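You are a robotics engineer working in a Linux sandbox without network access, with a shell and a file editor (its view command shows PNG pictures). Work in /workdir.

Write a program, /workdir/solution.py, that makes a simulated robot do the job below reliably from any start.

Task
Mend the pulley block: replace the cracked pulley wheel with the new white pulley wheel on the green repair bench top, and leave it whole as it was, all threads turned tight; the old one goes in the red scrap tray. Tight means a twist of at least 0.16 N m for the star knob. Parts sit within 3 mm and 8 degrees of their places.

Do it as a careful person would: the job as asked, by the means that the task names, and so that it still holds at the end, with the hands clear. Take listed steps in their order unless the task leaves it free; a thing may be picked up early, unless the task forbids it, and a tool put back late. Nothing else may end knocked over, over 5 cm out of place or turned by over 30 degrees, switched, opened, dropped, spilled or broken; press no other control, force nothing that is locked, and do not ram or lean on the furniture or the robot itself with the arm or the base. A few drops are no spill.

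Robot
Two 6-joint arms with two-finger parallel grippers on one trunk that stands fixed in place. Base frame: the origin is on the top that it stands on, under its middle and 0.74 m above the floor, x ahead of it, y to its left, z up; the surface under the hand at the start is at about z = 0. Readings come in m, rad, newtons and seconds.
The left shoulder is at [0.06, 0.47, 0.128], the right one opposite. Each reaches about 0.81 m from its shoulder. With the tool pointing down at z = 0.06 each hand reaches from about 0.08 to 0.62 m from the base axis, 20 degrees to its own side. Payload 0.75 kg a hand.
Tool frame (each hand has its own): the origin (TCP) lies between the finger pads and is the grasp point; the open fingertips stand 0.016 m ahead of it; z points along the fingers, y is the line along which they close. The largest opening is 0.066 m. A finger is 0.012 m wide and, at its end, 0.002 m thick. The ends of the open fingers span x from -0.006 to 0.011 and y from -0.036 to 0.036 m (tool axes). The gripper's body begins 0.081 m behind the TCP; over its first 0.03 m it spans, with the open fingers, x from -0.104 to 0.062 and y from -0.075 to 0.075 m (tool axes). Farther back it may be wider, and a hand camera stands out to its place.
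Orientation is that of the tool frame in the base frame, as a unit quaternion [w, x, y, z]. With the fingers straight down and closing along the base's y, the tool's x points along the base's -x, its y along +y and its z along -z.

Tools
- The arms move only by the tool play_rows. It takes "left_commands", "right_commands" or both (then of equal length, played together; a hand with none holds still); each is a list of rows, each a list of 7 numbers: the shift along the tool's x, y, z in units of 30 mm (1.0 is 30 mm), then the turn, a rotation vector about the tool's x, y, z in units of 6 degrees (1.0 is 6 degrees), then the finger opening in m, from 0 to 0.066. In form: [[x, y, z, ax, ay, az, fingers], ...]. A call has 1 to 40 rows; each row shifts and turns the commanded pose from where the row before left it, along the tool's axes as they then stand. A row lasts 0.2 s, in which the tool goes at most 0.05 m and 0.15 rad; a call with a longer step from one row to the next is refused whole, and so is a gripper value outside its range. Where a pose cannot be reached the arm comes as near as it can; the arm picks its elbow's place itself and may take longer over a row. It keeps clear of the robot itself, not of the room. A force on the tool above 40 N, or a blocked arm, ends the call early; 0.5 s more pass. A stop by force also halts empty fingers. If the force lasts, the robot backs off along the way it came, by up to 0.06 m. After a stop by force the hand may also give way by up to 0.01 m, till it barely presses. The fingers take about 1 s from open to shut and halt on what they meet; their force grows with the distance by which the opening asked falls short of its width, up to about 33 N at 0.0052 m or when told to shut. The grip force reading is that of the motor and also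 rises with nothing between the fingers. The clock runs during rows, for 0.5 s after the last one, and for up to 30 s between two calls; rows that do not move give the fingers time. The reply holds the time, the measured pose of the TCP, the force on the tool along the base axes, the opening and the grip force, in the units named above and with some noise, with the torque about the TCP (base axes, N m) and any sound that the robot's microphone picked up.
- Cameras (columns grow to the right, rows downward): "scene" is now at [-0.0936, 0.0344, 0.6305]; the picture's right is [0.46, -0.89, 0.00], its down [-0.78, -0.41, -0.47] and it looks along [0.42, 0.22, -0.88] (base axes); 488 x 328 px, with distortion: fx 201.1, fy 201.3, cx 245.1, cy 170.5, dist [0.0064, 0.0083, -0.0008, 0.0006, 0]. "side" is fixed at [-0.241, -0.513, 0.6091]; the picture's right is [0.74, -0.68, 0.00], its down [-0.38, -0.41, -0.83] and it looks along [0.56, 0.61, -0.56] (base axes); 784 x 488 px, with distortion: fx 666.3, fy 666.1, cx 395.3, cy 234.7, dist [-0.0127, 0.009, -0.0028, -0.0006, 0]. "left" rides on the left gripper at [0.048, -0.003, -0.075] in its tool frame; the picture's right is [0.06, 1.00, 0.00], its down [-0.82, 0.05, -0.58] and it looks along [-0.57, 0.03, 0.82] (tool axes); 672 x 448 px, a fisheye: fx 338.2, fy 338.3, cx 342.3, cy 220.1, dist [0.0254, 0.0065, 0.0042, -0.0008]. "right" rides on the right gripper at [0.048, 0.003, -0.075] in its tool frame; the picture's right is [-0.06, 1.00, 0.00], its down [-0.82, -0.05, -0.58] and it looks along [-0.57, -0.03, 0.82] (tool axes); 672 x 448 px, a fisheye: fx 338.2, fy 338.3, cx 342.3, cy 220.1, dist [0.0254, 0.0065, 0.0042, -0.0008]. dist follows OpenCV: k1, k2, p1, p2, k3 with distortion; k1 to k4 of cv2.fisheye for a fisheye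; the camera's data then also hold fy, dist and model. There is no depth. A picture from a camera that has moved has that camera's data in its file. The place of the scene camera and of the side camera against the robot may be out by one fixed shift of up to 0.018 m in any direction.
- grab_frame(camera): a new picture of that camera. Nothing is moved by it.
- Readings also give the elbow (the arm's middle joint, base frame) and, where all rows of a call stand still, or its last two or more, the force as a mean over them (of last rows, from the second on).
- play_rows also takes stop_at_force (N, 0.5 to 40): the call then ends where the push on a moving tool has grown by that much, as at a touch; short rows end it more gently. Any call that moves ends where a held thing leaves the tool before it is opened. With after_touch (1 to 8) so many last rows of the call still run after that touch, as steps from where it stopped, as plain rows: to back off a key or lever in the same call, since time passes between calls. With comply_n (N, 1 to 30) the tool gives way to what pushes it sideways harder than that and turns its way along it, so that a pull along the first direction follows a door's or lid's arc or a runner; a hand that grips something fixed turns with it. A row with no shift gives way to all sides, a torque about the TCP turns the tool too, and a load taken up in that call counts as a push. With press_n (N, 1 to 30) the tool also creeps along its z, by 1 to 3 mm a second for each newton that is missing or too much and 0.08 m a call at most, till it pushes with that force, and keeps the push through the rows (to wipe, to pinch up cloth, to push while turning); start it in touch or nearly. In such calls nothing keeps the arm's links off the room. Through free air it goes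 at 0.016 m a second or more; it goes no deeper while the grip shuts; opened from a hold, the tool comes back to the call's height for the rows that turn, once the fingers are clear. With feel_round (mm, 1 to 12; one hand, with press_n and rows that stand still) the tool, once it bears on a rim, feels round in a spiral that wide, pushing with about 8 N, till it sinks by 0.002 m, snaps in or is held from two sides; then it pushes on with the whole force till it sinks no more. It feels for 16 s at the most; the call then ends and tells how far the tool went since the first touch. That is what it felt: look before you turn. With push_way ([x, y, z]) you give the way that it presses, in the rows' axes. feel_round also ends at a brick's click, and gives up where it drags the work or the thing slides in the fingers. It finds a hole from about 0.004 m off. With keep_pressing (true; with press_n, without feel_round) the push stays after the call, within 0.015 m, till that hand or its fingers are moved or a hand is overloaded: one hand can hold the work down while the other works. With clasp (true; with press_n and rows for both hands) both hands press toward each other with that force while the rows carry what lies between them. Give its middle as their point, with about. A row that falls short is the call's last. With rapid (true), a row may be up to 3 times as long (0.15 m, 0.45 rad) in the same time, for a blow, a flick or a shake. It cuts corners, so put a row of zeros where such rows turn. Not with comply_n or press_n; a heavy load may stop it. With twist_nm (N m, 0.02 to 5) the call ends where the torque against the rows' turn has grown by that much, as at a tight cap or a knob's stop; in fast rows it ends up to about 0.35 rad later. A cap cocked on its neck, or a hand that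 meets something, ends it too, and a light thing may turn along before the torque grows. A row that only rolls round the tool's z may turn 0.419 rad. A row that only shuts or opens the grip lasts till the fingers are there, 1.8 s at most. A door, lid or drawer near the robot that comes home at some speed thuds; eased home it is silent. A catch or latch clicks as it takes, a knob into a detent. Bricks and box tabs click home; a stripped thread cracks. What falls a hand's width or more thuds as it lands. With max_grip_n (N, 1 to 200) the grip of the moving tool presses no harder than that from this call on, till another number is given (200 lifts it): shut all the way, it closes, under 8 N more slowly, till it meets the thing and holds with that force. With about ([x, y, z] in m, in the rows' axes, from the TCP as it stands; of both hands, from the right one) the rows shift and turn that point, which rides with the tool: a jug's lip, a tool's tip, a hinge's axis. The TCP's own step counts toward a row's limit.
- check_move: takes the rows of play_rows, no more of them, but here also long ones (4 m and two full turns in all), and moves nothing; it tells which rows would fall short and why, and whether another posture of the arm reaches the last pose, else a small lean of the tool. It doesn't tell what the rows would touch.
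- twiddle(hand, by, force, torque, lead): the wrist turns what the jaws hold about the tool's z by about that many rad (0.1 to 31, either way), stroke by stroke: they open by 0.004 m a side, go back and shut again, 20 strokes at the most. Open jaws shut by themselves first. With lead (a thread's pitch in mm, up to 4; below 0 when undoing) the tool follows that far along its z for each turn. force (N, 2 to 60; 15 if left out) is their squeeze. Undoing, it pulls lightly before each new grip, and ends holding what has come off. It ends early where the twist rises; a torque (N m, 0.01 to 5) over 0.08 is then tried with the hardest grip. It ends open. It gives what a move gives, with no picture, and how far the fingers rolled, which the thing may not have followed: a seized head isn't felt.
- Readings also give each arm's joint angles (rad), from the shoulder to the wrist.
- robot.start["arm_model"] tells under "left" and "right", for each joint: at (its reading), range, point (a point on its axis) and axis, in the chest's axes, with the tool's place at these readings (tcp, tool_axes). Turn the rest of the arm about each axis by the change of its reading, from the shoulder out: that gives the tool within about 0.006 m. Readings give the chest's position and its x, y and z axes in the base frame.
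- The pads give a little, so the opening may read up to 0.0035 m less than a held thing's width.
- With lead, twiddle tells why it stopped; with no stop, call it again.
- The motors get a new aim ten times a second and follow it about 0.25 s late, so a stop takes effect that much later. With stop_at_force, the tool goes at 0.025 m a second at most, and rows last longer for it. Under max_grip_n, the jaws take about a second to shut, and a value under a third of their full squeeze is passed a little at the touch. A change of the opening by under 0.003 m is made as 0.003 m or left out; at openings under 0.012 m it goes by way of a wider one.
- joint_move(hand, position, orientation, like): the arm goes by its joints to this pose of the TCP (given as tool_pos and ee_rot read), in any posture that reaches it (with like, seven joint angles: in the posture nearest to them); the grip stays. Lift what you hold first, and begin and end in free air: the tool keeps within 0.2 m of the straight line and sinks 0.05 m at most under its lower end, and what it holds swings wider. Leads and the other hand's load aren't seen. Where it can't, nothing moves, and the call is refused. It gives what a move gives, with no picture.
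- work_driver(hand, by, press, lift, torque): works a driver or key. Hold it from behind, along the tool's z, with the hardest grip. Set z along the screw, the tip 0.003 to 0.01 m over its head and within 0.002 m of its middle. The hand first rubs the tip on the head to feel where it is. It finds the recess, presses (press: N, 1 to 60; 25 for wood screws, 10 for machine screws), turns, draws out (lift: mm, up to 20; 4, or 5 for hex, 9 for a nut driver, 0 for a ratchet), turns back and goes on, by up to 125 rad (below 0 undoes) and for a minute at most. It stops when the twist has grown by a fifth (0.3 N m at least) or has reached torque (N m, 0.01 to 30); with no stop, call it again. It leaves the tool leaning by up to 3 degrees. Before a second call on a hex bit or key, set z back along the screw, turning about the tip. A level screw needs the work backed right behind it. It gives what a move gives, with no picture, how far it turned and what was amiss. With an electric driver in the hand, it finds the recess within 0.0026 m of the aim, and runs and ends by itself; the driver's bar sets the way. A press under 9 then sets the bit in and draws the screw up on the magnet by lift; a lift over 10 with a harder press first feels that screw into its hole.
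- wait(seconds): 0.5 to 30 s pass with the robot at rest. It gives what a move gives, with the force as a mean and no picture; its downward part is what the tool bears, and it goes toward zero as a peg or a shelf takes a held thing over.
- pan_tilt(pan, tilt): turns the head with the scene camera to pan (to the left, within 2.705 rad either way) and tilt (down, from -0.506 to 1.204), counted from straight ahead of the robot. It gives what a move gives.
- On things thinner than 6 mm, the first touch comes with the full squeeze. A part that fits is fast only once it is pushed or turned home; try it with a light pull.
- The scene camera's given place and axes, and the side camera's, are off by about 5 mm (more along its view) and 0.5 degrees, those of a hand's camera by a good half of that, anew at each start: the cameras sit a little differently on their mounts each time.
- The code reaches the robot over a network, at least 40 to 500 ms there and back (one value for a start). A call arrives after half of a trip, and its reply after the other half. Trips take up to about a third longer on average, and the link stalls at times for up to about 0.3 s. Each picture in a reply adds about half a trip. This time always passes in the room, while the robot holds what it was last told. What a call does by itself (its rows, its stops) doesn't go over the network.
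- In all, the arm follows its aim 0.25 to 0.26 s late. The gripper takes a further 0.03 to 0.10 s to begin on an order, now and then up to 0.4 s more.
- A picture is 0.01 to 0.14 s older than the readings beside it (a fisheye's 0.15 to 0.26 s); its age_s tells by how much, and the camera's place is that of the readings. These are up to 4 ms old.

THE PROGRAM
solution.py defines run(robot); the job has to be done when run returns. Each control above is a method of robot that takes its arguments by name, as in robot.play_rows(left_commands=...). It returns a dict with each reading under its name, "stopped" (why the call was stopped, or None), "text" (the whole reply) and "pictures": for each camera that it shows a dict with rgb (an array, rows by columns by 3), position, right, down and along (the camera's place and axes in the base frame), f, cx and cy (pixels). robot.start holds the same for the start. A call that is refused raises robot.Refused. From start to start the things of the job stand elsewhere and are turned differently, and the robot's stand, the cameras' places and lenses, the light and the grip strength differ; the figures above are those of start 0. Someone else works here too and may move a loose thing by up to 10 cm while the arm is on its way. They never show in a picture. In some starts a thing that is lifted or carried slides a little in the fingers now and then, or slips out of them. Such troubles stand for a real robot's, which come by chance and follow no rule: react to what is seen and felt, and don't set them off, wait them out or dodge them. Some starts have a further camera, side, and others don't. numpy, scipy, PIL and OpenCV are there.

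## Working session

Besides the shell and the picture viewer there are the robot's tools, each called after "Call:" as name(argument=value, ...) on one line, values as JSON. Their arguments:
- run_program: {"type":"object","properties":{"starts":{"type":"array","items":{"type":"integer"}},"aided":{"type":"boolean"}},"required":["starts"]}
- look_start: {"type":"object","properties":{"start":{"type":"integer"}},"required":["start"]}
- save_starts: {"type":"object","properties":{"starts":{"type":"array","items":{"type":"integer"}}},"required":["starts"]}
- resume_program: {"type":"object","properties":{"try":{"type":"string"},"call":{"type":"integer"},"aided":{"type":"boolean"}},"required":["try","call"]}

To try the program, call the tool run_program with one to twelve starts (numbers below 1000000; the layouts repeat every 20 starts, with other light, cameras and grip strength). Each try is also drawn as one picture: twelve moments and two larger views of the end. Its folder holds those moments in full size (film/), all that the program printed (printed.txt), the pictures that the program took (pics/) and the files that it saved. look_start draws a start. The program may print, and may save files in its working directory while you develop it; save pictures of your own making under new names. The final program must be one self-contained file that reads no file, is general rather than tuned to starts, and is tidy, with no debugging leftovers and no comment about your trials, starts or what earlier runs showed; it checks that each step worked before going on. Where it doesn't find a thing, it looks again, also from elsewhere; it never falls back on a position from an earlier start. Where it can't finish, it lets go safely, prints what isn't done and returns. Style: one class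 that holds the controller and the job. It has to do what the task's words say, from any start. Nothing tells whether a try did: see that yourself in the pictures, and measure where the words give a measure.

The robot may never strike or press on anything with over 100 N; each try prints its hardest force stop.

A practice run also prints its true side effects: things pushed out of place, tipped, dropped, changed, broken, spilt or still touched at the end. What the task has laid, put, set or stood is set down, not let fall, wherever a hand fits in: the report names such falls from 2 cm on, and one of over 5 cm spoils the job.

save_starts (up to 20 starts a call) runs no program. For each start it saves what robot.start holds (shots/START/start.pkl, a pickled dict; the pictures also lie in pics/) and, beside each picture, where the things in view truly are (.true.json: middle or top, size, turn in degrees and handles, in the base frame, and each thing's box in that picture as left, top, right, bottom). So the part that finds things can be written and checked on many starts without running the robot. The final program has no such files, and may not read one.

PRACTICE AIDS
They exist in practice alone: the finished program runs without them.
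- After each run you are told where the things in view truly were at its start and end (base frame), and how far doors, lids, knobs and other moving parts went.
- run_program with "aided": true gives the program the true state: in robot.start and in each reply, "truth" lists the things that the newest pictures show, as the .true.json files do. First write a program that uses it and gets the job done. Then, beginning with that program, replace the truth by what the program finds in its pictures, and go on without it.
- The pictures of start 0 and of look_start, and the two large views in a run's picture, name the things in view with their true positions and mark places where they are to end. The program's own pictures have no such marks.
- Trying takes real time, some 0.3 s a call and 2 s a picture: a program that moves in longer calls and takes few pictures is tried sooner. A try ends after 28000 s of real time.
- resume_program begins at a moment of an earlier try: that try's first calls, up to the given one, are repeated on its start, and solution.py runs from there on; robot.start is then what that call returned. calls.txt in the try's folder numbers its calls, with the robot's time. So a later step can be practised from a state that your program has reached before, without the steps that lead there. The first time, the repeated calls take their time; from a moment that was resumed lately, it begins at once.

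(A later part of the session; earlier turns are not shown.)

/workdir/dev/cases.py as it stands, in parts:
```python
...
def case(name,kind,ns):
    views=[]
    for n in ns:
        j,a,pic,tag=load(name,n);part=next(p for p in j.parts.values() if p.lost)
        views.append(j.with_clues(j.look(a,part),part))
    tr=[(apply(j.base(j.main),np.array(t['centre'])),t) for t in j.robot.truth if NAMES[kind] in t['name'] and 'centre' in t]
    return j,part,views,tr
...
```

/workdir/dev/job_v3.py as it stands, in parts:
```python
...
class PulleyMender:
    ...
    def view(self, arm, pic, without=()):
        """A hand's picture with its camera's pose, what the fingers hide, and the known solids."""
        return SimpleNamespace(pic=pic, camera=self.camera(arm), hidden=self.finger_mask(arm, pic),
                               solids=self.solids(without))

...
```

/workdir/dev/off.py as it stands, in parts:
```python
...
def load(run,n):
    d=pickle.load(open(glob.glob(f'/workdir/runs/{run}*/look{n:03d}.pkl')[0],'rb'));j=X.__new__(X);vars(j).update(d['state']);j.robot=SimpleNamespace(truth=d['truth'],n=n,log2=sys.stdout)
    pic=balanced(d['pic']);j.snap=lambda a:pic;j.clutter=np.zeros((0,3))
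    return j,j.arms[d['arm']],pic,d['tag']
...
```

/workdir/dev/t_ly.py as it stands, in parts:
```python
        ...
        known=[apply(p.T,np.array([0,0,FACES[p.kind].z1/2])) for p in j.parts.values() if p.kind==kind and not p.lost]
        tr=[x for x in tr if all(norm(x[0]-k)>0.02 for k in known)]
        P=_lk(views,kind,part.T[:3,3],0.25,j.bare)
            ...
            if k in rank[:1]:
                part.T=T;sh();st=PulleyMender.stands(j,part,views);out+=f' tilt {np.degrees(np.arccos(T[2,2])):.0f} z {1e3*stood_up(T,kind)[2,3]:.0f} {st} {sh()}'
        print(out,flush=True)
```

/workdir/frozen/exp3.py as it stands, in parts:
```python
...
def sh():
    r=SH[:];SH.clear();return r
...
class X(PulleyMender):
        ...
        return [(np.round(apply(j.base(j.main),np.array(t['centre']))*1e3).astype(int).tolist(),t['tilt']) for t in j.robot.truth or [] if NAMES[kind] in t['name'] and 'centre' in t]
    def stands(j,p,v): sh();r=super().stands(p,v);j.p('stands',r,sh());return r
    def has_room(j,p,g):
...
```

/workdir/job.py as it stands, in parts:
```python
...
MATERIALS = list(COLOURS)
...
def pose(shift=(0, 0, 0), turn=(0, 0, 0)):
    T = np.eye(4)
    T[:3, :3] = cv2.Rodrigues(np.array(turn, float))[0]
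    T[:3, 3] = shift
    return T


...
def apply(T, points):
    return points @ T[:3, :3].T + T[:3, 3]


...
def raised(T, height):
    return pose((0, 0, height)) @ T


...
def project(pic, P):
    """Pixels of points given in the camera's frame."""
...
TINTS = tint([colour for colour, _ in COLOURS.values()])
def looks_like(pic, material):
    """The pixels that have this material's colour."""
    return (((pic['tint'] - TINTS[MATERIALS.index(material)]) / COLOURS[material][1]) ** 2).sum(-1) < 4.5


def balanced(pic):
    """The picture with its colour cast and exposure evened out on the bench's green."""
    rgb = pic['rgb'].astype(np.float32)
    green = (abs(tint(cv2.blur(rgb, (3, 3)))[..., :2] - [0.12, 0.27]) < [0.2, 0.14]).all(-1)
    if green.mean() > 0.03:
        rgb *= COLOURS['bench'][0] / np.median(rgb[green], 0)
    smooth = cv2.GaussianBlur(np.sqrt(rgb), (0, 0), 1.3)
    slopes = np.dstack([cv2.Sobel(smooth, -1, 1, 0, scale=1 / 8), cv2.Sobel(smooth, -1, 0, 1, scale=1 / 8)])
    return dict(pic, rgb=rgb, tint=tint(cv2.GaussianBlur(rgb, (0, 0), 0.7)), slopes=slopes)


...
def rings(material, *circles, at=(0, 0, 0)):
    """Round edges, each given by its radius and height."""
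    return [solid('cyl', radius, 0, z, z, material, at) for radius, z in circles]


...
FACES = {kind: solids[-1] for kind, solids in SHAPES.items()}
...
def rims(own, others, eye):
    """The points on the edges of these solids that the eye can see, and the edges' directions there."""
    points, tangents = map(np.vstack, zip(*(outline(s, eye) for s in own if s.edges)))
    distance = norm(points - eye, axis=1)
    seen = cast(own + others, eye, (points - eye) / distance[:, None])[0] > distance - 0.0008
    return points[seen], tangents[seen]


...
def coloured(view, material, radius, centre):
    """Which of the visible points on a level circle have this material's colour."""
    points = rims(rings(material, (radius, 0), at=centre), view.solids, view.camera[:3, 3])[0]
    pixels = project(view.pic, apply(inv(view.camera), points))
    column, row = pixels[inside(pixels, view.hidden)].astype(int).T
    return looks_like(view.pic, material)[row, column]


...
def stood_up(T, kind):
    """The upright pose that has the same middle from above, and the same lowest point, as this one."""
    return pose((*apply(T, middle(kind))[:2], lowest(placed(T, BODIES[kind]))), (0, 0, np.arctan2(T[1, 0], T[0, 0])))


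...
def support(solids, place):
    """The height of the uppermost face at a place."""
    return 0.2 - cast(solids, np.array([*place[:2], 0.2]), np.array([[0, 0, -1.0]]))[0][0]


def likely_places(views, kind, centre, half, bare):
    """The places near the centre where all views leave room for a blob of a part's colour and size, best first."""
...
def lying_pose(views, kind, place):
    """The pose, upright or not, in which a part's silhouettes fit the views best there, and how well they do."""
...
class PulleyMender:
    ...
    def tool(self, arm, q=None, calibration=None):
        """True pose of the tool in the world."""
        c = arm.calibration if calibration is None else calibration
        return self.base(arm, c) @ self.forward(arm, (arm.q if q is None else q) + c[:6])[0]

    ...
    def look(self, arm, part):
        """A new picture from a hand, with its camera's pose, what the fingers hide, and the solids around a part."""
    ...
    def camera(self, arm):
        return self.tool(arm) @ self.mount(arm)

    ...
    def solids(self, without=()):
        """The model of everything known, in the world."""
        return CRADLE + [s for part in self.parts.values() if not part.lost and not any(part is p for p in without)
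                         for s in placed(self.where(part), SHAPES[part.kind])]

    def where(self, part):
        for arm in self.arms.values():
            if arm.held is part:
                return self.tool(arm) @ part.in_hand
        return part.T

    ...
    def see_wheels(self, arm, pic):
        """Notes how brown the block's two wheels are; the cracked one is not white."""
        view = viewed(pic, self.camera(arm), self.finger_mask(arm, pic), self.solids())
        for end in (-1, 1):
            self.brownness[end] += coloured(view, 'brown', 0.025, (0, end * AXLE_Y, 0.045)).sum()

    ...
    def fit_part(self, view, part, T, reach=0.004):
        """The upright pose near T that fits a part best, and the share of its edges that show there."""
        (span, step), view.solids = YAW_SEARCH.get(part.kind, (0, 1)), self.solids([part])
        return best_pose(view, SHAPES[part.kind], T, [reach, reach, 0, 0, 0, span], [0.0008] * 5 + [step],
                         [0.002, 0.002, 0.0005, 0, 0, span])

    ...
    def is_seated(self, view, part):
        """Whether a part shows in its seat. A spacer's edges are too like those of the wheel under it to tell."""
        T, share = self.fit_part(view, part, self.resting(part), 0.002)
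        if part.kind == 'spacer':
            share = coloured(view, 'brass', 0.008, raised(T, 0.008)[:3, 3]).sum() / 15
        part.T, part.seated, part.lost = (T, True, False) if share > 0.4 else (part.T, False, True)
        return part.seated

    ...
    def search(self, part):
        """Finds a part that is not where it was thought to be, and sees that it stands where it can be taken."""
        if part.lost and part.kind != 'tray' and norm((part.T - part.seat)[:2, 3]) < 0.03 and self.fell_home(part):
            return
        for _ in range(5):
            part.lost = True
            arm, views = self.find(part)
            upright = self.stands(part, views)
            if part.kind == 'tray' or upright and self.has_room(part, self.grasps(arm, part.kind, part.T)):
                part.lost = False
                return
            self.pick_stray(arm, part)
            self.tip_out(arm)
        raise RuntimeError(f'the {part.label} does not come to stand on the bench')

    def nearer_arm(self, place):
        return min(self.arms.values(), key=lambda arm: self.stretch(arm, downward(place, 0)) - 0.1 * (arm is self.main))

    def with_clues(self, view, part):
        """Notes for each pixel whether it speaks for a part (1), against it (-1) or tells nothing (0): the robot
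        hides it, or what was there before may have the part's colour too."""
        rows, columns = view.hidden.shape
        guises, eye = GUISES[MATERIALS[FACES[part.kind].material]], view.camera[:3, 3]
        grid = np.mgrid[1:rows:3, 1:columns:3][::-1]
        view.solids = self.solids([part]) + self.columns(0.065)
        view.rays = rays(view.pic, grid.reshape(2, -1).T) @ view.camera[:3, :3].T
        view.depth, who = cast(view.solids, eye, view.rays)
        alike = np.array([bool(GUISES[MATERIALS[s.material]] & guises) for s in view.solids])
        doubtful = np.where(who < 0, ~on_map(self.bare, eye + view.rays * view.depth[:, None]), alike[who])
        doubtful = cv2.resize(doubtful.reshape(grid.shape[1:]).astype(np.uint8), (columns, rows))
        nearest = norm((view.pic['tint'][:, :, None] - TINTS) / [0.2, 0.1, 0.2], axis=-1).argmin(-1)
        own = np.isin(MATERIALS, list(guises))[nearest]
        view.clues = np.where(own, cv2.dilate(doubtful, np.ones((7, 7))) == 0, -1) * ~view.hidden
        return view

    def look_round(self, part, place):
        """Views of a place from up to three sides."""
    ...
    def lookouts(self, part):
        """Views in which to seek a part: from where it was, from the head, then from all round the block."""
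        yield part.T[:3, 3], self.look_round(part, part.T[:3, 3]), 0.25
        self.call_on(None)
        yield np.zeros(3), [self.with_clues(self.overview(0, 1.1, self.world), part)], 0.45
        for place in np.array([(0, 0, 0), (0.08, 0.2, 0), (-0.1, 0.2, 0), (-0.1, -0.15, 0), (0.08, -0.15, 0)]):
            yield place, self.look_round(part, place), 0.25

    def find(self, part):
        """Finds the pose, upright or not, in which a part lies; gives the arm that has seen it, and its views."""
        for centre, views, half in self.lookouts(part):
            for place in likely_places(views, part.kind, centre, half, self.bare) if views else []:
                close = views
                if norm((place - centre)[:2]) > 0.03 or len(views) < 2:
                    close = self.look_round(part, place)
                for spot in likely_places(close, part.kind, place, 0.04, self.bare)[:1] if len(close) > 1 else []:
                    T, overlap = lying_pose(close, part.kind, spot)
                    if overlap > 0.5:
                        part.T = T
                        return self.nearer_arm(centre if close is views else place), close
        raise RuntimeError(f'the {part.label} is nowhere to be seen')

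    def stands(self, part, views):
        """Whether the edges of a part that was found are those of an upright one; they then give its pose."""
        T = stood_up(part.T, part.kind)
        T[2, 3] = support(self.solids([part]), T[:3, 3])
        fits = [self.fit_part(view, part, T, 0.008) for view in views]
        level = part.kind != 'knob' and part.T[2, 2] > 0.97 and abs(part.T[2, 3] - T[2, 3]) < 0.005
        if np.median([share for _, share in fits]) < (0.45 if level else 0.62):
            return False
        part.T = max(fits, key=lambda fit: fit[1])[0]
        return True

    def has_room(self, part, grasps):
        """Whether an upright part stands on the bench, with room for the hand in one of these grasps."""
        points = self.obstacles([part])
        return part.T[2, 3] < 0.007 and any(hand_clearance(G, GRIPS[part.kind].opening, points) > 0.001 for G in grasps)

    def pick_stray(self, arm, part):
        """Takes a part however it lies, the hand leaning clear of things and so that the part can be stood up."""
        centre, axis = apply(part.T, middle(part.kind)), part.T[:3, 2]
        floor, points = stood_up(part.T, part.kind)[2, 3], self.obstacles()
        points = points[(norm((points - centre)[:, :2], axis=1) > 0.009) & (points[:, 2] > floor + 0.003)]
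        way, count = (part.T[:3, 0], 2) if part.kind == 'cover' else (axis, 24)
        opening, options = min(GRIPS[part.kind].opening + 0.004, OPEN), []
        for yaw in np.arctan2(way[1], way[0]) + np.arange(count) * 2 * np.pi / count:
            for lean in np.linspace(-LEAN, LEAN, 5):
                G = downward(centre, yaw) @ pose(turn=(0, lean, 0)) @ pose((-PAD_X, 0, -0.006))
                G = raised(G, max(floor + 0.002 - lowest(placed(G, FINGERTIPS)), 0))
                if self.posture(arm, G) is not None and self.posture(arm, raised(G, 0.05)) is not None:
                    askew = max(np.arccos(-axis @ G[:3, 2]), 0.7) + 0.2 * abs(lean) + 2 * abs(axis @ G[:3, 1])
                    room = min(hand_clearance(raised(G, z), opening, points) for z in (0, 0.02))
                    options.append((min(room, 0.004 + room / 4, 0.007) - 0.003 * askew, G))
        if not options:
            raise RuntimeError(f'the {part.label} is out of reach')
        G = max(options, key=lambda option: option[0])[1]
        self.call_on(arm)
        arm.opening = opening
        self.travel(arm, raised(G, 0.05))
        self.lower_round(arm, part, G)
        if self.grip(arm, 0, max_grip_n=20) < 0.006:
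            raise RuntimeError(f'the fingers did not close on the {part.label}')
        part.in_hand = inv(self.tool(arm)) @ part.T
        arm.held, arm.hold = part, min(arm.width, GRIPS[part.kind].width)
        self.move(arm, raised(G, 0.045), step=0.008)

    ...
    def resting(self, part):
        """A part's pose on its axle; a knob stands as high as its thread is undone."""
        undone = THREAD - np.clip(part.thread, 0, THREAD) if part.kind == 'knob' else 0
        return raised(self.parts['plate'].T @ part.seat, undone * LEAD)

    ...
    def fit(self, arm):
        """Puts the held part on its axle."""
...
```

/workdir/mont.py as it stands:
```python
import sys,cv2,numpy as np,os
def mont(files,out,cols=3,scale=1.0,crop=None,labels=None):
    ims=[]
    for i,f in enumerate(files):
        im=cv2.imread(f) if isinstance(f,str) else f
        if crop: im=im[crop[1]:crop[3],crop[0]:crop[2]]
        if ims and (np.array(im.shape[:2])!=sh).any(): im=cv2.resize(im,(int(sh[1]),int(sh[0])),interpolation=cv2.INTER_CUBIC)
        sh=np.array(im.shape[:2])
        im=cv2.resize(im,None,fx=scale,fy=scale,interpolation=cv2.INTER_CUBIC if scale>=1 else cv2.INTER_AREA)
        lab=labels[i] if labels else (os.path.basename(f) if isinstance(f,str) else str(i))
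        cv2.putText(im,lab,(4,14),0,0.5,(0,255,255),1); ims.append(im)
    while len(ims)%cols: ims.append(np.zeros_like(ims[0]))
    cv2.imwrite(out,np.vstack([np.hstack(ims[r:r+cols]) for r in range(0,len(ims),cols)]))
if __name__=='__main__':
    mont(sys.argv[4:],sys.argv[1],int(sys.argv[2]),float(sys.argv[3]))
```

View /workdir/view/a.png

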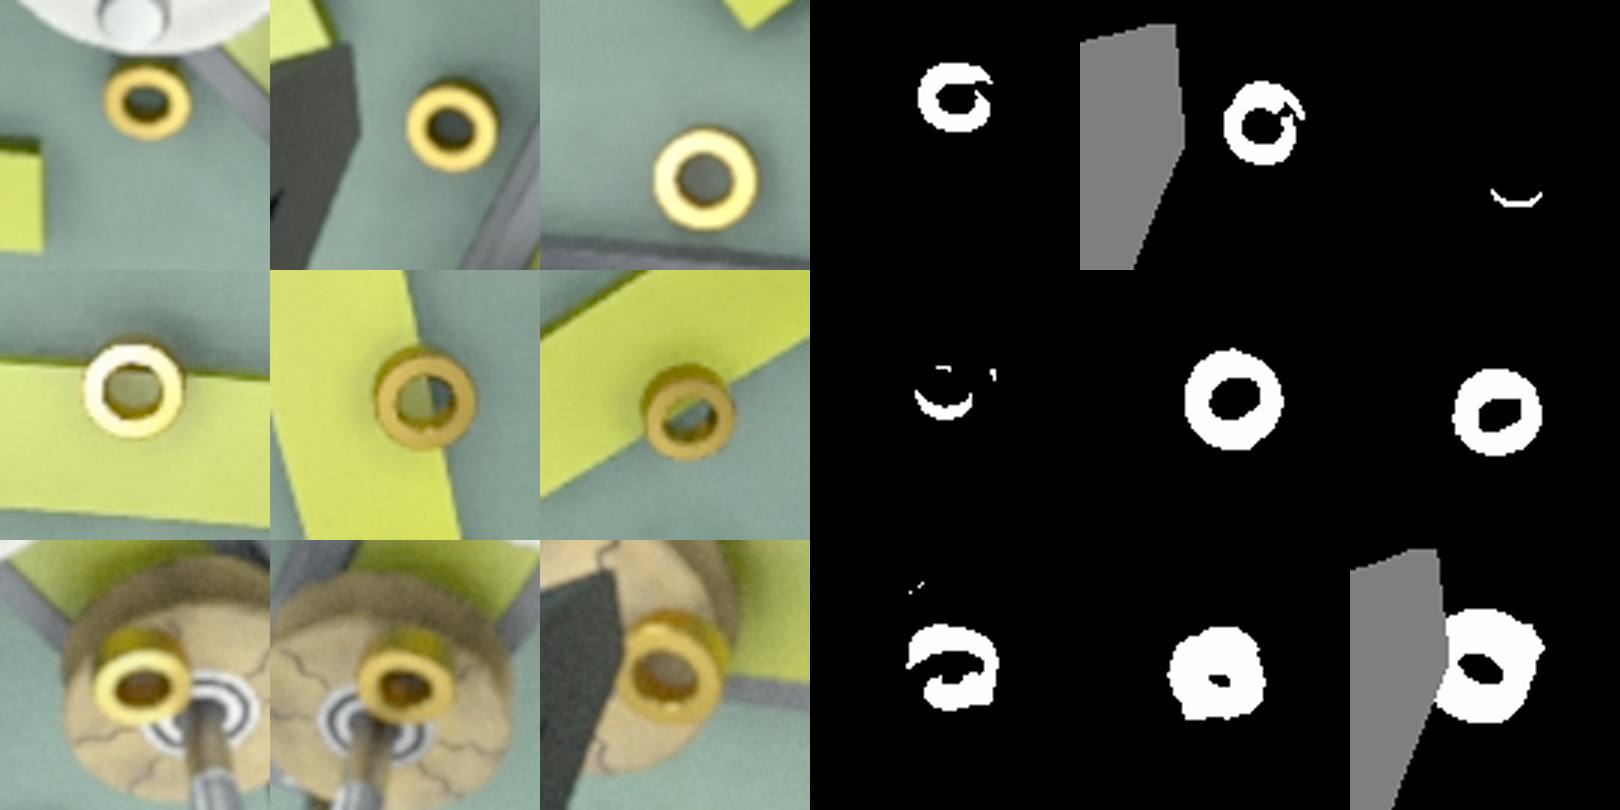

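```bash
cd /workdir/dev && cat > t_g.py <<'EOF'
from cases import *
for name,kind,ns,c in [('025_start76','spacer',[297,299,301],(-54,-12,8)),('025_start75','spacer',[518,520,522],(-149,-161,16)),('025_start78','spacer',[184,186,188],(-1,-21,54))]:
    j,part,views,tr=case(name,kind,ns);c=np.array(c)*1e-3
    for v in views:
        T,s=j.fit_part(v,part,pose(c-(0,0,0.008)),0.008)
        pts=rims(rings('brass',(0.008,0),at=T[:3,3]+(0,0,0.008)),[],v.camera[:3,3])[0]
        px=project(v.pic,apply(inv(v.camera),pts)).astype(int)
        rgb=v.pic['rgb'][px[:,1],px[:,0]];t=v.pic['tint'][px[:,1],px[:,0]]
        d=v.camera[:3,3]-c;d/=norm(d)
        print(name,round(s,2),np.median(rgb,0).round(),np.median(t,0).round(2),'view',np.degrees(np.arccos(d[2])).round(),np.degrees(np.arctan2(d[1],d[0])).round())
print(dict(zip(MATERIALS,TINTS.round(2).tolist())))
EOF
python t_g.py; cat off.py
```

```text
025_start76 0.85 [226. 190.  80.] [ 0.61 -0.2   1.82] view 38.0 43.0
025_start76 0.83 [259. 225.  95.] [ 0.61 -0.15  1.87] view 30.0 88.0
025_start76 0.8 [291. 277. 160.] [ 0.45 -0.05  1.95] view 14.0 153.0
025_start75 0.87 [252. 251. 186.] [ 0.27 -0.01  1.93] view 20.0 171.0
025_start75 0.89 [169. 136.  42.] [ 0.68 -0.25  1.71] view 20.0 -86.0
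025_start75 0.96 [155. 126.  41.] [ 0.66 -0.23  1.69] view 30.0 -17.0
025_start78 0.83 [238. 223. 111.] [ 0.54 -0.08  1.87] view 44.0 60.0
025_start78 0.78 [187. 153.  60.] [ 0.6  -0.21  1.76] view 44.0 106.0
025_start78 0.79 [166. 135.  46.] [ 0.65 -0.24  1.72] view 35.0 159.0
{'bench': [0.11999999731779099, 0.23999999463558197, 1.7000000476837158], 'lime': [1.0499999523162842, 0.11999999731779099, 1.7000000476837158], 'cradle': [-0.09000000357627869, 0.0, 1.5499999523162842], 'black': [-0.05000000074505806, 0.0, 1.5], 'white': [0.009999999776482582, 0.0, 1.9199999570846558], 'brown': [0.3499999940395355, -0.17000000178813934, 1.6799999475479126], 'brass': [0.6700000166893005, -0.25, 1.649999976158142], 'steel': [-0.029999999329447746, 0.0, 1.840000033378601], 'red': [0.0, -1.1699999570846558, 1.659999966621399]}
from exp3 import *
from mont import mont
import glob,job
class Part:
    lost=False;thread=THREAD;label=property(lambda s:s.kind)
job.Part=Part
def load(run,n):
    d=pickle.load(open(glob.glob(f'/workdir/runs/{run}*/look{n:03d}.pkl')[0],'rb'));j=X.__new__(X);vars(j).update(d['state']);j.robot=SimpleNamespace(truth=d['truth'],n=n,log2=sys.stdout)
    pic=balanced(d['pic']);j.snap=lambda a:pic;j.clutter=np.zeros((0,3))
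    return j,j.arms[d['arm']],pic,d['tag']
def ov(v,solids,z=4,half=70,c=None):
    P,_=rims(solids,v.solids,v.camera[:3,3]);p=project(v.pic,apply(inv(v.camera),P));p=p[inside(p,v.hidden)]
    c=np.clip(((p.mean(0) if len(p) else np.array([336,224])) if c is None else np.array(c)).astype(int),half,np.array([672,448])-half);im=v.pic['rgb'].clip(0,255)[c[1]-half:c[1]+half,c[0]-half:c[0]+half,::-1]
    im=cv2.resize((255*(im/255)**.7).astype(np.uint8),None,fx=z,fy=z,interpolation=cv2.INTER_CUBIC)
    for q in p: cv2.circle(im,tuple(np.rint((q-c+half+.5)*z-.5).astype(int)),1,(255,0,255),-1)
    return im
```

```bash
cd /workdir && python - <<'EOF'
import re
s=open('job.py').read()
s=s.replace("""        view.clues = np.where(own, cv2.dilate(doubtful, np.ones((7, 7))) == 0, -1) * ~view.hidden
""","""        glint = (view.pic['tint'][..., 2] > 1.87) & ('brass' in guises)
        view.clues = np.where(own, cv2.dilate(doubtful, np.ones((7, 7))) == 0, glint - 1) * ~view.hidden
""")
s=s.replace("""            share = coloured(view, 'brass', 0.008, raised(T, 0.008)[:3, 3]).sum() / 15
""","""            share = sum(coloured(view, 'brass', radius, raised(T, z)[:3, 3]).sum()
                        for radius, z in ((0.008, 0.008), (0.01, 0.004))) / 15
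""")
s=s.replace("askew = max(np.arccos(-axis @ G[:3, 2]), 0.7) + 0.2","askew = np.arccos(np.clip(-axis @ G[:3, 2], -1, 0.76)) + 0.2")
open('job.py','w').write(s)
EOF
cd dev && python t_ly.py 025 spacer; grep -h -B3 'seat share' ../runs/02[345]*/log.txt | grep -c spacer; grep -n 'def is_seated' -A10 ../job.py
```

```text
74 354 spacer truth [ -1. -44.  25.] 0 rank [] of 3 | 0.45 | 0.15 | 0.15
75 522 spacer truth [-149. -161.   14.] 0 rank [1] of 2 | 0.00 | 0.45 tilt 0 z 8 True [0.85, 0.91, 0.97]
76 301 spacer truth [-54. -12.   6.] 0 rank [0] of 1 | 0.37 tilt 0 z 0 True [0.85, 0.82, 0.8]
78 188 spacer truth [ -1. -21.  52.] 0 rank [0] of 1 | 0.66 tilt 0 z 44 False [0.5, 0.27, 0.0]
80 306 spacer truth [  1. -42.  26.] 0 rank [] of 2 | 0.37 | 0.05
3
1015:    def is_seated(self, view, part):
1016-        """Whether a part shows in its seat. A spacer's edges are too like those of the wheel under it to tell."""
1017-        T, share = self.fit_part(view, part, self.resting(part), 0.002)
1018-        if part.kind == 'spacer':
1019-            share = sum(coloured(view, 'brass', radius, raised(T, z)[:3, 3]).sum()
1020-                        for radius, z in ((0.008, 0.008), (0.01, 0.004))) / 15
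1021-        part.T, part.seated, part.lost = (T, True, False) if share > 0.4 else (part.T, False, True)
1022-        return part.seated
1023-
1024-    def is_bare(self, view, part, T):
1025-        """Whether the bench is bare where the held part is to go; what stands there is noted as clutter."""
```

```bash
cd /workdir && python - <<'EOF'
s=open('job.py').read()
s=s.replace('''def balanced(pic):''','''def taken_for(tints, materials):
    """Which of these tints lie nearer to one of these materials' than to any other's."""
    return np.isin(MATERIALS, list(materials))[norm((tints[..., None, :] - TINTS) / [0.2, 0.1, 0.2], axis=-1).argmin(-1)]


def balanced(pic):''')
s=s.replace("""    return looks_like(view.pic, material)[row, column]
""","""    return taken_for(view.pic['tint'][row, column], [material])
""")
s=s.replace("""        nearest = norm((view.pic['tint'][:, :, None] - TINTS) / [0.2, 0.1, 0.2], axis=-1).argmin(-1)
        own = np.isin(MATERIALS, list(guises))[nearest]
        glint = (view.pic['tint'][..., 2] > 1.87) & ('brass' in guises)
""","""        own, glint = taken_for(view.pic['tint'], guises), (view.pic['tint'][..., 2] > 1.87) & ('brass' in guises)
""")
open('job.py','w').write(s)
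EOF
cd dev && cat > t_sp.py <<'EOF'
from off import *
import os
for d in sorted(glob.glob('/workdir/runs/0[12][0-9]_*')):
    name=os.path.basename(d);out=[];br=None
    for f in sorted(glob.glob(d+'/look*.pkl')):
        D=pickle.load(open(f,'rb'));tag=D['tag']
        if 'see_plate' not in tag and 'learn_arm' not in tag and not tag.startswith('prepare'): continue
        try: j,a,pic,tag=load(name,int(f.split('look')[-1][:-4]))
        except Exception as e: continue
        if 'see_plate' not in tag:
            if len(a.views)>=2:
                br=br or {-1:0,1:0};j.brownness=br;PulleyMender.see_wheels(j,a,pic)
            continue
        if not hasattr(j,'end') or j.tool(a)[1,3]*j.end<0 or j.parts['cover'].seated: continue
        p=j.parts['spacer',j.end]
        try:
            v=j.look(a,p);T,s=j.fit_part(v,p,j.resting(p),0.002)
        except Exception as e: print(e);continue
        n=[int(coloured(v,'brass',r,raised(T,z)[:3,3]).sum()) for r,z in ((0.008,0.008),(0.01,0.004))]
        w='c' if j.parts['wheel',j.end].seated else 'n' if j.parts['new wheel'].seated else '-'
        out.append(f"{'S' if p.seated else 'L' if p.lost else '.'}{w}{n}")
    if out or br: print(name,br,' '.join(out),flush=True)
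EOF
time python t_sp.py
```

```text
010_start21 {-1: np.int64(211), 1: np.int64(3)} Sc[19, 7] .c[0, 0] .-[5, 10] .n[0, 0] Sn[18, 2]
011_start35 {-1: np.int64(191), 1: np.int64(0)} 
012_start35 {-1: np.int64(190), 1: np.int64(3)} Sc[24, 6] .c[0, 0] .-[15, 13] .n[0, 0] Sn[16, 1]
013_start35 {-1: np.int64(193), 1: np.int64(2)} 
014_start28 {-1: np.int64(225), 1: np.int64(2)} Sc[13, 0] .c[0, 0] .-[4, 7] .n[0, 0] Sn[14, 0]
015_start24 {-1: np.int64(186), 1: np.int64(2)} Sc[16, 2] .c[0, 0] .-[4, 8] .n[0, 0] Sn[17, 0]
015_start31 {-1: np.int64(227), 1: np.int64(0)} Sc[16, 1] .c[0, 0] .-[5, 8] .n[0, 0] Sn[15, 1] Sn[13, 7]
015_start33 {-1: np.int64(185), 1: np.int64(2)} Sc[24, 14] .c[0, 0] .-[12, 14] .n[0, 0] Sn[24, 10]
016_start22 {-1: np.int64(212), 1: np.int64(3)} Sc[18, 2] .c[0, 0] .-[3, 9] .n[0, 0] Sn[18, 1]
016_start23 {-1: np.int64(207), 1: np.int64(1)} Sc[18, 3] .c[0, 0] .-[5, 7] .n[0, 0] Sn[15, 0]
016_start25 {-1: np.int64(207), 1: np.int64(1)} Sc[16, 3] .c[0, 0] .-[4, 9] .n[0, 0] Sn[16, 2]
016_start26 {-1: np.int64(207), 1: np.int64(5)} Sc[18, 4] .c[0, 0] .-[4, 9] .n[0, 0] Sn[19, 5]
016_start27 {-1: np.int64(212), 1: np.int64(2)} Sc[21, 6] .c[0, 0] .-[5, 10] .n[0, 0] Sn[19, 4]
016_start29 {-1: np.int64(211), 1: np.int64(0)} Sc[16, 1] .c[0, 0] .-[3, 9] .n[0, 0] Sn[16, 0]
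016_start34 {-1: np.int64(212), 1: np.int64(3)} Sc[18, 4] .c[0, 0] .-[4, 9] .n[0, 0] Sn[16, 1]
016_start36 {-1: np.int64(204), 1: np.int64(1)} Sc[21, 4] .c[0, 0] .-[7, 13] .-[5, 12] .n[0, 0] Sn[23, 10]
016_start39 {-1: np.int64(218), 1: np.int64(1)} Sc[18, 0] .c[0, 0] .-[4, 9] .n[0, 0] Sn[16, 0]
017_start40 {-1: np.int64(210), 1: np.int64(5)} Sc[17, 3] Lc[16, 6]
017_start41 {-1: np.int64(205), 1: np.int64(2)} 
017_start42 {-1: np.int64(201), 1: np.int64(3)} 
017_start43 {-1: np.int64(204), 1: np.int64(1)} 
017_start44 {-1: np.int64(189), 1: np.int64(1)} 
017_start45 {-1: np.int64(211), 1: np.int64(3)} Sc[16, 3] .c[1, 2]
017_start48 {-1: np.int64(222), 1: np.int64(2)} 
017_start53 {-1: np.int64(193), 1: np.int64(3)} 
024_start70 {-1: np.int64(205), 1: np.int64(1)} 
024_start71 {-1: np.int64(223), 1: np.int64(0)} 
024_start72 {-1: np.int64(212), 1: np.int64(1)} 
025_start73 {-1: np.int64(195), 1: np.int64(3)} 
025_start74 {-1: np.int64(208), 1: np.int64(1)} Sc[21, 7] .c[0, 0] .-[0, 0] .c[0, 0] .-[5, 9] .n[0, 0] .n[0, 0] Sn[20, 6]
025_start75 {-1: np.int64(187), 1: np.int64(1)} Sc[24, 8] .c[0, 0] .-[10, 13] .n[0, 0]
025_start76 {-1: np.int64(203), 1: np.int64(2)} Sc[19, 2]
025_start77 {-1: np.int64(209), 1: np.int64(0)} 
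025_start78 {-1: np.int64(207), 1: np.int64(1)} Sc[15, 3]
025_start79 {-1: np.int64(224), 1: np.int64(0)} Sc[16, 0] .c[0, 0] .-[0, 0] .c[0, 0] .-[3, 6] .n[0, 0] Sn[16, 2] Sn[23, 12]
025_start80 {-1: np.int64(210), 1: np.int64(2)} Sc[14, 1] Lc[13, 0] Sc[14, 0] .c[0, 0] .-[0, 0] .c[0, 0] .-[5, 6] .-[3, 8] .n[0, 0] .n[0, 0] Sn[13, 0]
real	0m41.307s
user	0m33.601s
sys	0m2.978s
```

```bash
cd /workdir && grep -E 'DROP|LYING|FOUND|FAILED|places|stands|stray|tipped|ROOM|LOST|SEARCH' runs/025_start74/log.txt | awk '$1>330 && $1<420' | cut -c1-220; echo; grep -E 'DROP|LYING|FOUND|FAILED|places|stands|stray|tipped|ROOM|LOST|SEARCH' runs/025_start80/log.txt | awk '$1>270 && $1<350' | cut -c1-220
```

```text
  345 DROP spacer 72
  346 LOST spacer [-103.79   36.45   47.47] stopped: the held thing left the tool (test)
  348 SEARCH spacer
  354 places 3 [[-7.0, -5.0, 34.0], [8.0, -31.0, 4.0], [-145.0, 64.0, 4.0]]
  360 LYING spacer views 3 overlap 0.27 middle [-2.11  0.23 36.  ] tilt 0 az 0 low 32.1 cpu 0.1 TRUTH [([-2, 43, 51], 0), ([-1, -44, 25], 0), ([-145, 62, 6], 0)]
  366 LYING spacer views 3 overlap 0.27 middle [-1.97 -0.38 37.  ] tilt 0 az 0 low 33.1 cpu 0.1 TRUTH [([-2, 43, 51], 0), ([-1, -44, 25], 0)]
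  372 LYING spacer views 3 overlap 0.66 middle [-143.9    64.33    5.  ] tilt 0 az 0 low 1.0 cpu 0.1 TRUTH [([-2, 43, 51], 0), ([-1, -44, 25], 0), ([-145, 62, 6], 0)]
  372 stands True [0.92, 0.89, 0.83]
  372 FOUND spacer  [-143.19   63.78   -0.2 ] [([-2, 43, 51], 0), ([-1, -44, 25], 0), ([-145, 62, 6], 0)]

  296 DROP spacer 48
  297 LOST spacer [ -8.01 151.64  39.81] stopped: the held thing left the tool (test)
  300 SEARCH spacer
  306 places 3 [[-3.0, 66.0, 4.0], [-10.0, 175.0, 4.0], [8.0, -47.0, 4.0]]
  312 LYING spacer views 3 overlap 0.22 middle [-10.45  83.84  28.  ] tilt 90 az -101 low 18.4 cpu 0.1 TRUTH [([0, 44, 52], 0), ([1, -42, 26], 0), ([-10, 176, 6], 0)]
  312 LYING spacer views 3 overlap 0.67 middle [ -9.65 174.6    4.  ] tilt 0 az 0 low 0.0 cpu 0.1 TRUTH [([0, 44, 52], 0), ([1, -42, 26], 0), ([-10, 176, 6], 0)]
  312 stands True [0.94, 0.91, 0.81]
  312 FOUND spacer  [ -8.92 175.    -0.32] [([0, 44, 52], 0), ([1, -42, 26], 0), ([-10, 176, 6], 0)]
```

```bash
cd /workdir && python - <<'EOF'
s=open('job.py').read()
s=s.replace("""        view.clues = np.where(own, cv2.dilate(doubtful, np.ones((7, 7))) == 0, glint - 1) * ~view.hidden
""","""        bore = np.ones((1 + 30 * (FACES[part.kind].hole > 0),) * 2)
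        against = cv2.morphologyEx((~own & ~glint).astype(np.float32), cv2.MORPH_OPEN, bore)
        view.clues = np.where(own, cv2.dilate(doubtful, np.ones((7, 7))) == 0, -against) * ~view.hidden
""")
open('job.py','w').write(s)
s=open('dev/t_ly.py').read()
s=s.replace("tr=[x for x in tr if all(norm(x[0]-k)>0.02 for k in known)]","tr=[x for x in tr if all(norm(x[0]-k)>0.015 for k in known+[np.array([0,-.043,.024]),np.array([0,.043,.024])])]")
open('dev/t_ly.py','w').write(s)
EOF
cd dev && python t_ly.py 025 spacer,washer,wheel,cracked
```

```text
73 137 washer truth [11. 24. 76.] 54 rank [0] of 3 | 0.74 tilt 90 z 61 False [0.42, 0.47, 0.35] | 0.37 | 0.00
73 204 washer truth [-233. -136.    7.] 0 rank [0] of 3 | 0.78 tilt 0 z 0 True [0.78, 0.77, 0.87] | 0.38 | 0.44
74 169 washer truth [162. 120.   4.] 180 rank [0] of 3 | 0.62 tilt 0 z 0 True [0.69, 0.73, 0.68] | 0.12 | 0.18
025_start74 191 washer no truth [[90.0, 232.0, 4.0], [-0.0, -13.0, 52.0], [167.0, 44.0, 4.0]]
74 354 spacer truth [-145.   62.    6.] 0 rank [0] of 3 | 0.61 tilt 0 z 0 True [0.78, 0.88, 0.95] | 0.11 | 0.16
74 439 washer truth [-104.  124.    6.] 0 rank [0] of 3 | 0.82 tilt 0 z 0 True [0.88, 0.82, 0.79] | 0.26 | 0.26
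75 329 washer truth [-9. 23. 67.] 0 rank [0] of 3 | 0.77 tilt 0 z 62 True [0.73, 0.62, 0.69] | 0.30 | 0.00
75 349 washer truth [-123.  -53.    6.] 0 rank [0] of 3 | 0.77 tilt 0 z 0 True [0.86, 0.84, 0.65] | 0.21 | 0.45
75 522 spacer truth [-149. -161.   14.] 0 rank [0] of 2 | 0.58 tilt 0 z 6 True [0.85, 0.91, 0.97] | 0.00
76 163 washer truth [ -1. -16.  68.] 0 rank [0] of 3 | 0.77 tilt 0 z 67 True [0.83, 0.79, 0.88] | 0.39 | 0.25
76 183 washer truth [ -1. -16.  68.] 0 rank [0] of 3 | 0.77 tilt 0 z 64 True [0.84, 0.91, 0.55] | 0.23 | 0.21
76 199 washer truth [ 98. 297.   5.] 0 rank [0] of 3 | 0.81 tilt 0 z 1 True [0.6, 0.77, 0.79] | 0.44 | 0.15
76 301 spacer truth [-54. -12.   6.] 0 rank [0] of 1 | 0.51 tilt 0 z 0 True [0.85, 0.82, 0.8]
77 134 washer truth [59. 92.  5.] 0 rank [0] of 3 | 0.78 tilt 0 z 2 True [0.79, 0.86, 0.85] | 0.28 | 0.07
78 120 washer truth [-67. 117.   6.] 0 rank [0] of 3 | 0.80 tilt 0 z 2 True [0.89, 0.77, 0.85] | 0.29 | 0.30
78 188 spacer truth [ -1. -21.  52.] 0 rank [0] of 2 | 0.73 tilt 0 z 44 False [0.53, 0.43, 0.0] | 0.11
79 272 washer truth [ 4. 41. 67.] 0 rank [1] of 3 | 0.30 | 0.71 tilt 17 z 61 False [0.26, 0.27, 0.18] | 0.29
79 482 washer truth [-19. 137.   5.] 0 rank [0] of 3 | 0.80 tilt 0 z 2 True [0.85, 0.75, 0.77] | 0.39 | 0.31
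79 529 washer truth [-149.   17.    6.] 0 rank [0] of 3 | 0.78 tilt 0 z 2 True [0.68, 0.84, 0.91] | 0.32 | 0.29
80 260 wheel truth [-77. 208.  11.] 0 rank [0] of 2 | 0.95 tilt 0 z 1 True [0.92, 0.91, 0.94] | 0.00
80 306 spacer truth [-10. 176.   6.] 0 rank [0] of 3 | 0.52 tilt 0 z 0 True [0.94, 0.91, 0.81] | 0.07 | 0.07
80 377 washer truth [-90.   9.   6.] 0 rank [0] of 3 | 0.77 tilt 0 z 0 True [0.84, 0.86, 0.93] | 0.00 | 0.28
80 416 washer truth [-85. -58.   6.] 0 rank [0] of 3 | 0.78 tilt 0 z 0 True [0.77, 0.87, 0.93] | 0.59 | 0.28
```

```bash
cd /workdir/dev && sed -i 's/out+=f. | {o:.2f}.$/out+=f" | {o:.2f}"+(f"@{np.round(apply(T,middle(kind))*1e3)}" if o>0.45 and k not in rank[:1] else "")/' t_ly.py && python t_ly.py 025_start80 washer; python t_ly.py 025 knob
```

```text
80 377 washer truth [-90.   9.   6.] 0 rank [0] of 3 | 0.77 tilt 0 z 0 True [0.84, 0.86, 0.93] | 0.00 | 0.28
80 416 washer truth [-85. -58.   6.] 0 rank [0] of 3 | 0.78 tilt 0 z 0 True [0.77, 0.87, 0.93] | 0.59@[ -77. -203.   17.] | 0.28
73 58 knob truth [ 2. 13. 77.] 0 rank [0] of 3 | 0.78 tilt 0 z 60 True [0.83, 0.76, 0.8] | 0.12 | 0.27
73 76 knob truth [-153. -139.   16.] 0 rank [0] of 3 | 0.84 tilt 0 z 0 True [0.91, 0.87, 0.87] | 0.00 | 0.32
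74 58 knob truth [-69. -69.  15.] 0 rank [0] of 2 | 0.85 tilt 0 z 0 True [0.82, 0.85, 0.92] | 0.16
74 74 knob truth [-213.  135.   16.] 0 rank [0] of 3 | 0.85 tilt 0 z 0 True [0.97, 0.95, 0.93] | 0.46@[-314.   25.   20.] | 0.00
74 121 knob truth [-109.  -23.   16.] 0 rank [0] of 2 | 0.78 tilt 0 z 0 True [0.79, 0.53, 0.93] | 0.39
74 575 knob truth [-128.   14.   20.] 90 rank [0] of 3 | 0.84 tilt 90 z -0 False [0.16, 0.4, 0.51] | 0.34 | 0.13
74 597 knob truth [-169.  109.   18.] 60 rank [0] of 3 | 0.86 tilt 61 z 0 False [0.48, 0.31, 0.24] | 0.00 | 0.46@[-235.  326.   20.]
74 615 knob truth [-168.  115.   16.] 0 rank [0] of 3 | 0.85 tilt 0 z 0 True [0.91, 0.95, 0.9] | 0.00 | 0.41
75 61 knob truth [-110.  -38.   18.] 60 rank [0] of 2 | 0.86 tilt 61 z 0 False [0.0, 0.35, 0.29] | 0.44
75 84 knob truth [-173. -116.   16.] 0 rank [0] of 3 | 0.83 tilt 0 z 0 True [0.96, 0.93, 0.9] | 0.00 | 0.34
75 133 knob truth [-82. 166.  16.] 180 rank [0] of 3 | 0.79 tilt 180 z 0 False [0.27, 0.21, 0.33] | 0.71@[-87. 162.  20.] | 0.17
75 160 knob truth [  7. 309.  18.] 60 rank [0] of 3 | 0.82 tilt 61 z 0 False [0.28, 0.27, 0.31] | 0.41 | 0.31
75 176 knob truth [  6. 285.  16.] 0 rank [0] of 3 | 0.83 tilt 0 z 0 True [0.85, 0.9, 0.95] | 0.39 | 0.32
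75 300 knob truth [-123.  -53.   16.] 0 rank [0] of 2 | 0.82 tilt 0 z 0 True [0.94, 0.95, 0.91] | 0.07
76 92 knob truth [ 48. 119.  20.] 90 rank [0] of 2 | 0.78 tilt 90 z 0 False [0.42, 0.29, 0.26] | 0.33
76 114 knob truth [ 42. 266.  18.] 60 rank [0] of 3 | 0.84 tilt 61 z 0 False [0.44, 0.43, 0.35] | 0.48@[-197.  330.   20.] | 0.37
76 131 knob truth [ 42. 268.  16.] 0 rank [0] of 3 | 0.82 tilt 0 z 0 True [0.86, 0.87, 0.86] | 0.47@[-198.  330.   20.] | 0.37
79 59 knob truth [-52. -19.  19.] 90 rank [0] of 3 | 0.82 tilt 90 z 0 False [0.33, 0.44, 0.44] | 0.34 | 0.40
79 81 knob truth [-130.   69.   17.] 60 rank [0] of 3 | 0.79 tilt 61 z 0 False [0.28, 0.26, 0.32] | 0.51@[-234.  275.   20.] | 0.48@[-164.  270.   20.]
79 105 knob truth [-163.   60.   20.] 90 rank [0] of 3 | 0.83 tilt 90 z 0 False [0.35, 0.3, 0.26] | 0.48@[-234.  275.   20.] | 0.38
79 122 knob truth [-155.   68.   18.] 60 rank [0] of 3 | 0.85 tilt 61 z 0 False [0.2, 0.27, 0.31] | 0.51@[-229.  272.   20.] | 0.48@[-164.  270.   20.]
79 139 knob truth [-152.   76.   16.] 0 rank [0] of 3 | 0.82 tilt 0 z 0 True [0.93, 0.97, 0.89] | 0.51@[-230.  272.   20.] | 0.47@[-166.  270.   20.]
79 187 knob truth [-113.   42.   15.] 180 rank [0] of 3 | 0.80 tilt 180 z 0 False [0.38, 0.67, 0.36] | 0.38 | 0.40
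79 209 knob truth [255. 269.  19.] 90 rank [0] of 3 | 0.80 tilt 90 z 0 False [0.34, 0.32, 0.28] | 0.34 | 0.30
79 227 knob truth [248. 270.  15.] 0 rank [0] of 3 | 0.83 tilt 0 z 0 True [0.7, 0.9, 0.84] | 0.37 | 0.31
79 573 knob truth [-159.  159.   16.] 0 rank [0] of 3 | 0.82 tilt 0 z 0 True [0.95, 0.95, 0.85] | 0.43 | 0.53@[-225.  282.    7.]
79 638 knob truth [-75. 108.  15.] 0 rank [0] of 3 | 0.83 tilt 0 z 0 True [0.95, 0.9, 0.81] | 0.40 | 0.44
80 94 knob truth [-65.  66.  18.] 60 rank [0] of 2 | 0.86 tilt 61 z 0 False [0.51, 0.49, 0.28] | 0.43
80 112 knob truth [ 97. 227.  15.] 0 rank [0] of 3 | 0.82 tilt 0 z 0 True [0.86, 0.88, 0.92] | 0.00 | 0.33
80 453 knob truth [-113.  100.   16.] 0 rank [0] of 3 | 0.84 tilt 0 z 0 True [0.96, 0.91, 0.86] | 0.43 | 0.28
80 518 knob truth [-198.   87.   17.] 0 rank [0] of 3 | 0.84 tilt 0 z 0 True [0.89, 0.87, 0.89] | 0.45@[ -6. -30.  38.] | 0.00
```

```bash
cd /workdir && python - <<'EOF'
s=open('job.py').read()
a=s.index("    def find(self, part):");b=s.index("    def has_room(self")
s=s[:a]+'''    def find(self, part):
        """Finds the pose in which a part lies; gives the arm that has seen it, and whether it is upright."""
        for centre, views, half in self.lookouts(part):
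            for place in likely_places(views, part.kind, centre, half, self.bare) if views else []:
                close = views
                if norm((place - centre)[:2]) > 0.03 or len(views) < 2:
                    close = self.look_round(part, place)
                for spot in likely_places(close, part.kind, place, 0.04, self.bare)[:1] if len(close) > 1 else []:
                    T, overlap = lying_pose(close, part.kind, spot)
                    upright = self.upright_pose(part, T, close, overlap > 0.65) if overlap > 0.4 else None
                    if upright is not None or overlap > 0.65:
                        part.T = T if upright is None else upright
                        return self.nearer_arm(centre if close is views else place), upright is not None
        raise RuntimeError(f'the {part.label} is nowhere to be seen')

    def upright_pose(self, part, T, views, sure):
        """The pose in which a part stands if the edges near its silhouette's pose T are an upright one's, or None."""
        upright = stood_up(T, part.kind)
        upright[2, 3] = support(self.solids([part]), upright[:3, 3])
        fits = [self.fit_part(view, part, upright, 0.008) for view in views]
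        level = sure and part.kind != 'knob' and T[2, 2] > 0.97 and abs(T[2, 3] - upright[2, 3]) < 0.005
        if np.median([share for _, share in fits]) < (0.45 if level else 0.62):
            return None
        return max(fits, key=lambda fit: fit[1])[0]

'''+s[b:]
s=s.replace("""            arm, views = self.find(part)
            upright = self.stands(part, views)
""","""            arm, upright = self.find(part)
""")
open('job.py','w').write(s)
s=open('dev/exp3.py').read()
s=s.replace("def stands(j,p,v): sh();r=super().stands(p,v);j.p('stands',r,sh());return r","def upright_pose(j,*a): sh();r=super().upright_pose(*a);j.p('stands',r is not None,sh());return r")
open('dev/exp3.py','w').write(s)
s=open('dev/t_ly.py').read()
s=s.replace("part.T=T;sh();st=PulleyMender.stands(j,part,views);","sh();st=PulleyMender.upright_pose(j,part,T,views,o>0.65) is not None;")
open('dev/t_ly.py','w').write(s)
EOF
for s in 73 77; do grep -E 'DROP|LYING|FOUND|FAILED|places|stands|stray|tipped|ROOM|LOST|SEARCH' runs/025_start$s/log.txt | grep -A9 'DROP cover' | cut -c1-220; cat runs/025_start$s/printed.txt | cut -c1-200 | tail -12; done; ls runs/025_start77/state* runs/025_start73/state*
```

```text
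  258 DROP cover 68
  259 LOST cover [96.62  3.61 58.42] stopped: the held thing left the tool (test)
  261 SEARCH cover
  267 places 3 [[41.0, -17.0, 4.0], [48.0, 95.0, 4.0]]
  273 LYING cover views 3 overlap 0.50 middle [51.12  0.61  7.  ] tilt 0 az 0 low 3.0 cpu 0.9 TRUTH [([64, -5, 4], 0)]
  273 stands True [0.79, 0.69, 0.67]
  273 NO ROOM cover [51.06  1.75  0.27]
  276 picked stray, lean 1 tcp [51.14  6.9  36.44] w 0.0518 F [-2.2, -4.3, -1.5] q6 -0.53
  276 SEARCH FAILED the right arm was stopped in row 4 (right hand): the force on the tool changed by as much as was asked; the commanded pose now lies on the row's line, as far along as the tool got [([64, -5, 4], 0)]
  279 SEARCH cover
  File "solution.py", line 8, in run
    drops(j,np.flatnonzero(np.random.default_rng(seed+1).random(14)<0.6),seed,0.035,0.085)
    ~~~~~^^^^^^^^^^^^^^^^^^^^^^^^^^^^^^^^^^^^^^^^^^^^^^^^^^^^^^^^^^^^^^^^^^^^^^^^^^^^^^^^^
  File "/workdir/frozen/drop.py", line 31, in drops
    j.persist(step,part)
    ~~~~~~~~~^^^^^^^^^^^
  File "/workdir/frozen/exp3.py", line 40, in persist
    super().persist(step,*part);j.done=getattr(j,'done',-1)+1
    ~~~~~~~~~~~~~~~^^^^^^^^^^^^
  File "/workdir/frozen/job.py", line 1757, in persist
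    raise RuntimeError('that went wrong five times')
RuntimeError: that went wrong five times
  159 DROP cover 64
  160 LOST cover [96.59 -1.12 54.59] stopped: the held thing left the tool (test)
  162 SEARCH cover
  168 places 3 [[41.0, -15.0, 4.0], [76.0, 90.0, 4.0], [-22.0, -106.0, 4.0]]
  174 LYING cover views 3 overlap 0.57 middle [51.84  1.13  7.  ] tilt 0 az 0 low 3.0 cpu 1.3 TRUTH [([50, -3, 5], 0)]
  174 stands True [0.75, 0.6, 0.59]
  174 NO ROOM cover [52.29 -1.15  0.03]
  186 picked stray, lean 1 tcp [52.02 -5.46 35.92] w 0.0531 F [-6.3, 11.8, 33.3] q6 -0.55
  186 SEARCH FAILED the fingers did not get down round the cover [([50, -3, 5], 0)]
  189 SEARCH cover
  File "solution.py", line 8, in run
    drops(j,np.flatnonzero(np.random.default_rng(seed+1).random(14)<0.6),seed,0.035,0.085)
    ~~~~~^^^^^^^^^^^^^^^^^^^^^^^^^^^^^^^^^^^^^^^^^^^^^^^^^^^^^^^^^^^^^^^^^^^^^^^^^^^^^^^^^
  File "/workdir/frozen/drop.py", line 31, in drops
    j.persist(step,part)
    ~~~~~~~~~^^^^^^^^^^^
  File "/workdir/frozen/exp3.py", line 40, in persist
    super().persist(step,*part);j.done=getattr(j,'done',-1)+1
    ~~~~~~~~~~~~~~~^^^^^^^^^^^^
  File "/workdir/frozen/job.py", line 1757, in persist
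    raise RuntimeError('that went wrong five times')
RuntimeError: that went wrong five times
runs/025_start73/state025.pkl
runs/025_start73/state089.pkl
runs/025_start73/state121.pkl
runs/025_start73/state221.pkl
runs/025_start73/state251.pkl
runs/025_start77/state025.pkl
runs/025_start77/state059.pkl
runs/025_start77/state090.pkl
runs/025_start77/state117.pkl
runs/025_start77/state148.pkl
```

```bash
cd /workdir/dev && python - <<'EOF'
from off import *
ims=[]
for r,ns in (('025_start77',(170,172,174)),('025_start73',(269,271,273))):
    row=[]
    for n in ns:
        try: j,a,pic,tag=load(r,n)
        except Exception as e: print(r,n,e, sorted(glob.glob(f'/workdir/runs/{r}/look{str(n)[:2]}*')));continue
        row.append(cv2.resize((255*(pic['rgb'].clip(0,255)[...,::-1]/255)**.7).astype(np.uint8),(504,336)))
    if len(row)==3: ims.append(np.hstack(row))
cv2.imwrite('/workdir/view/a.png',np.vstack(ims))
EOF
```

```text
(no output)
```

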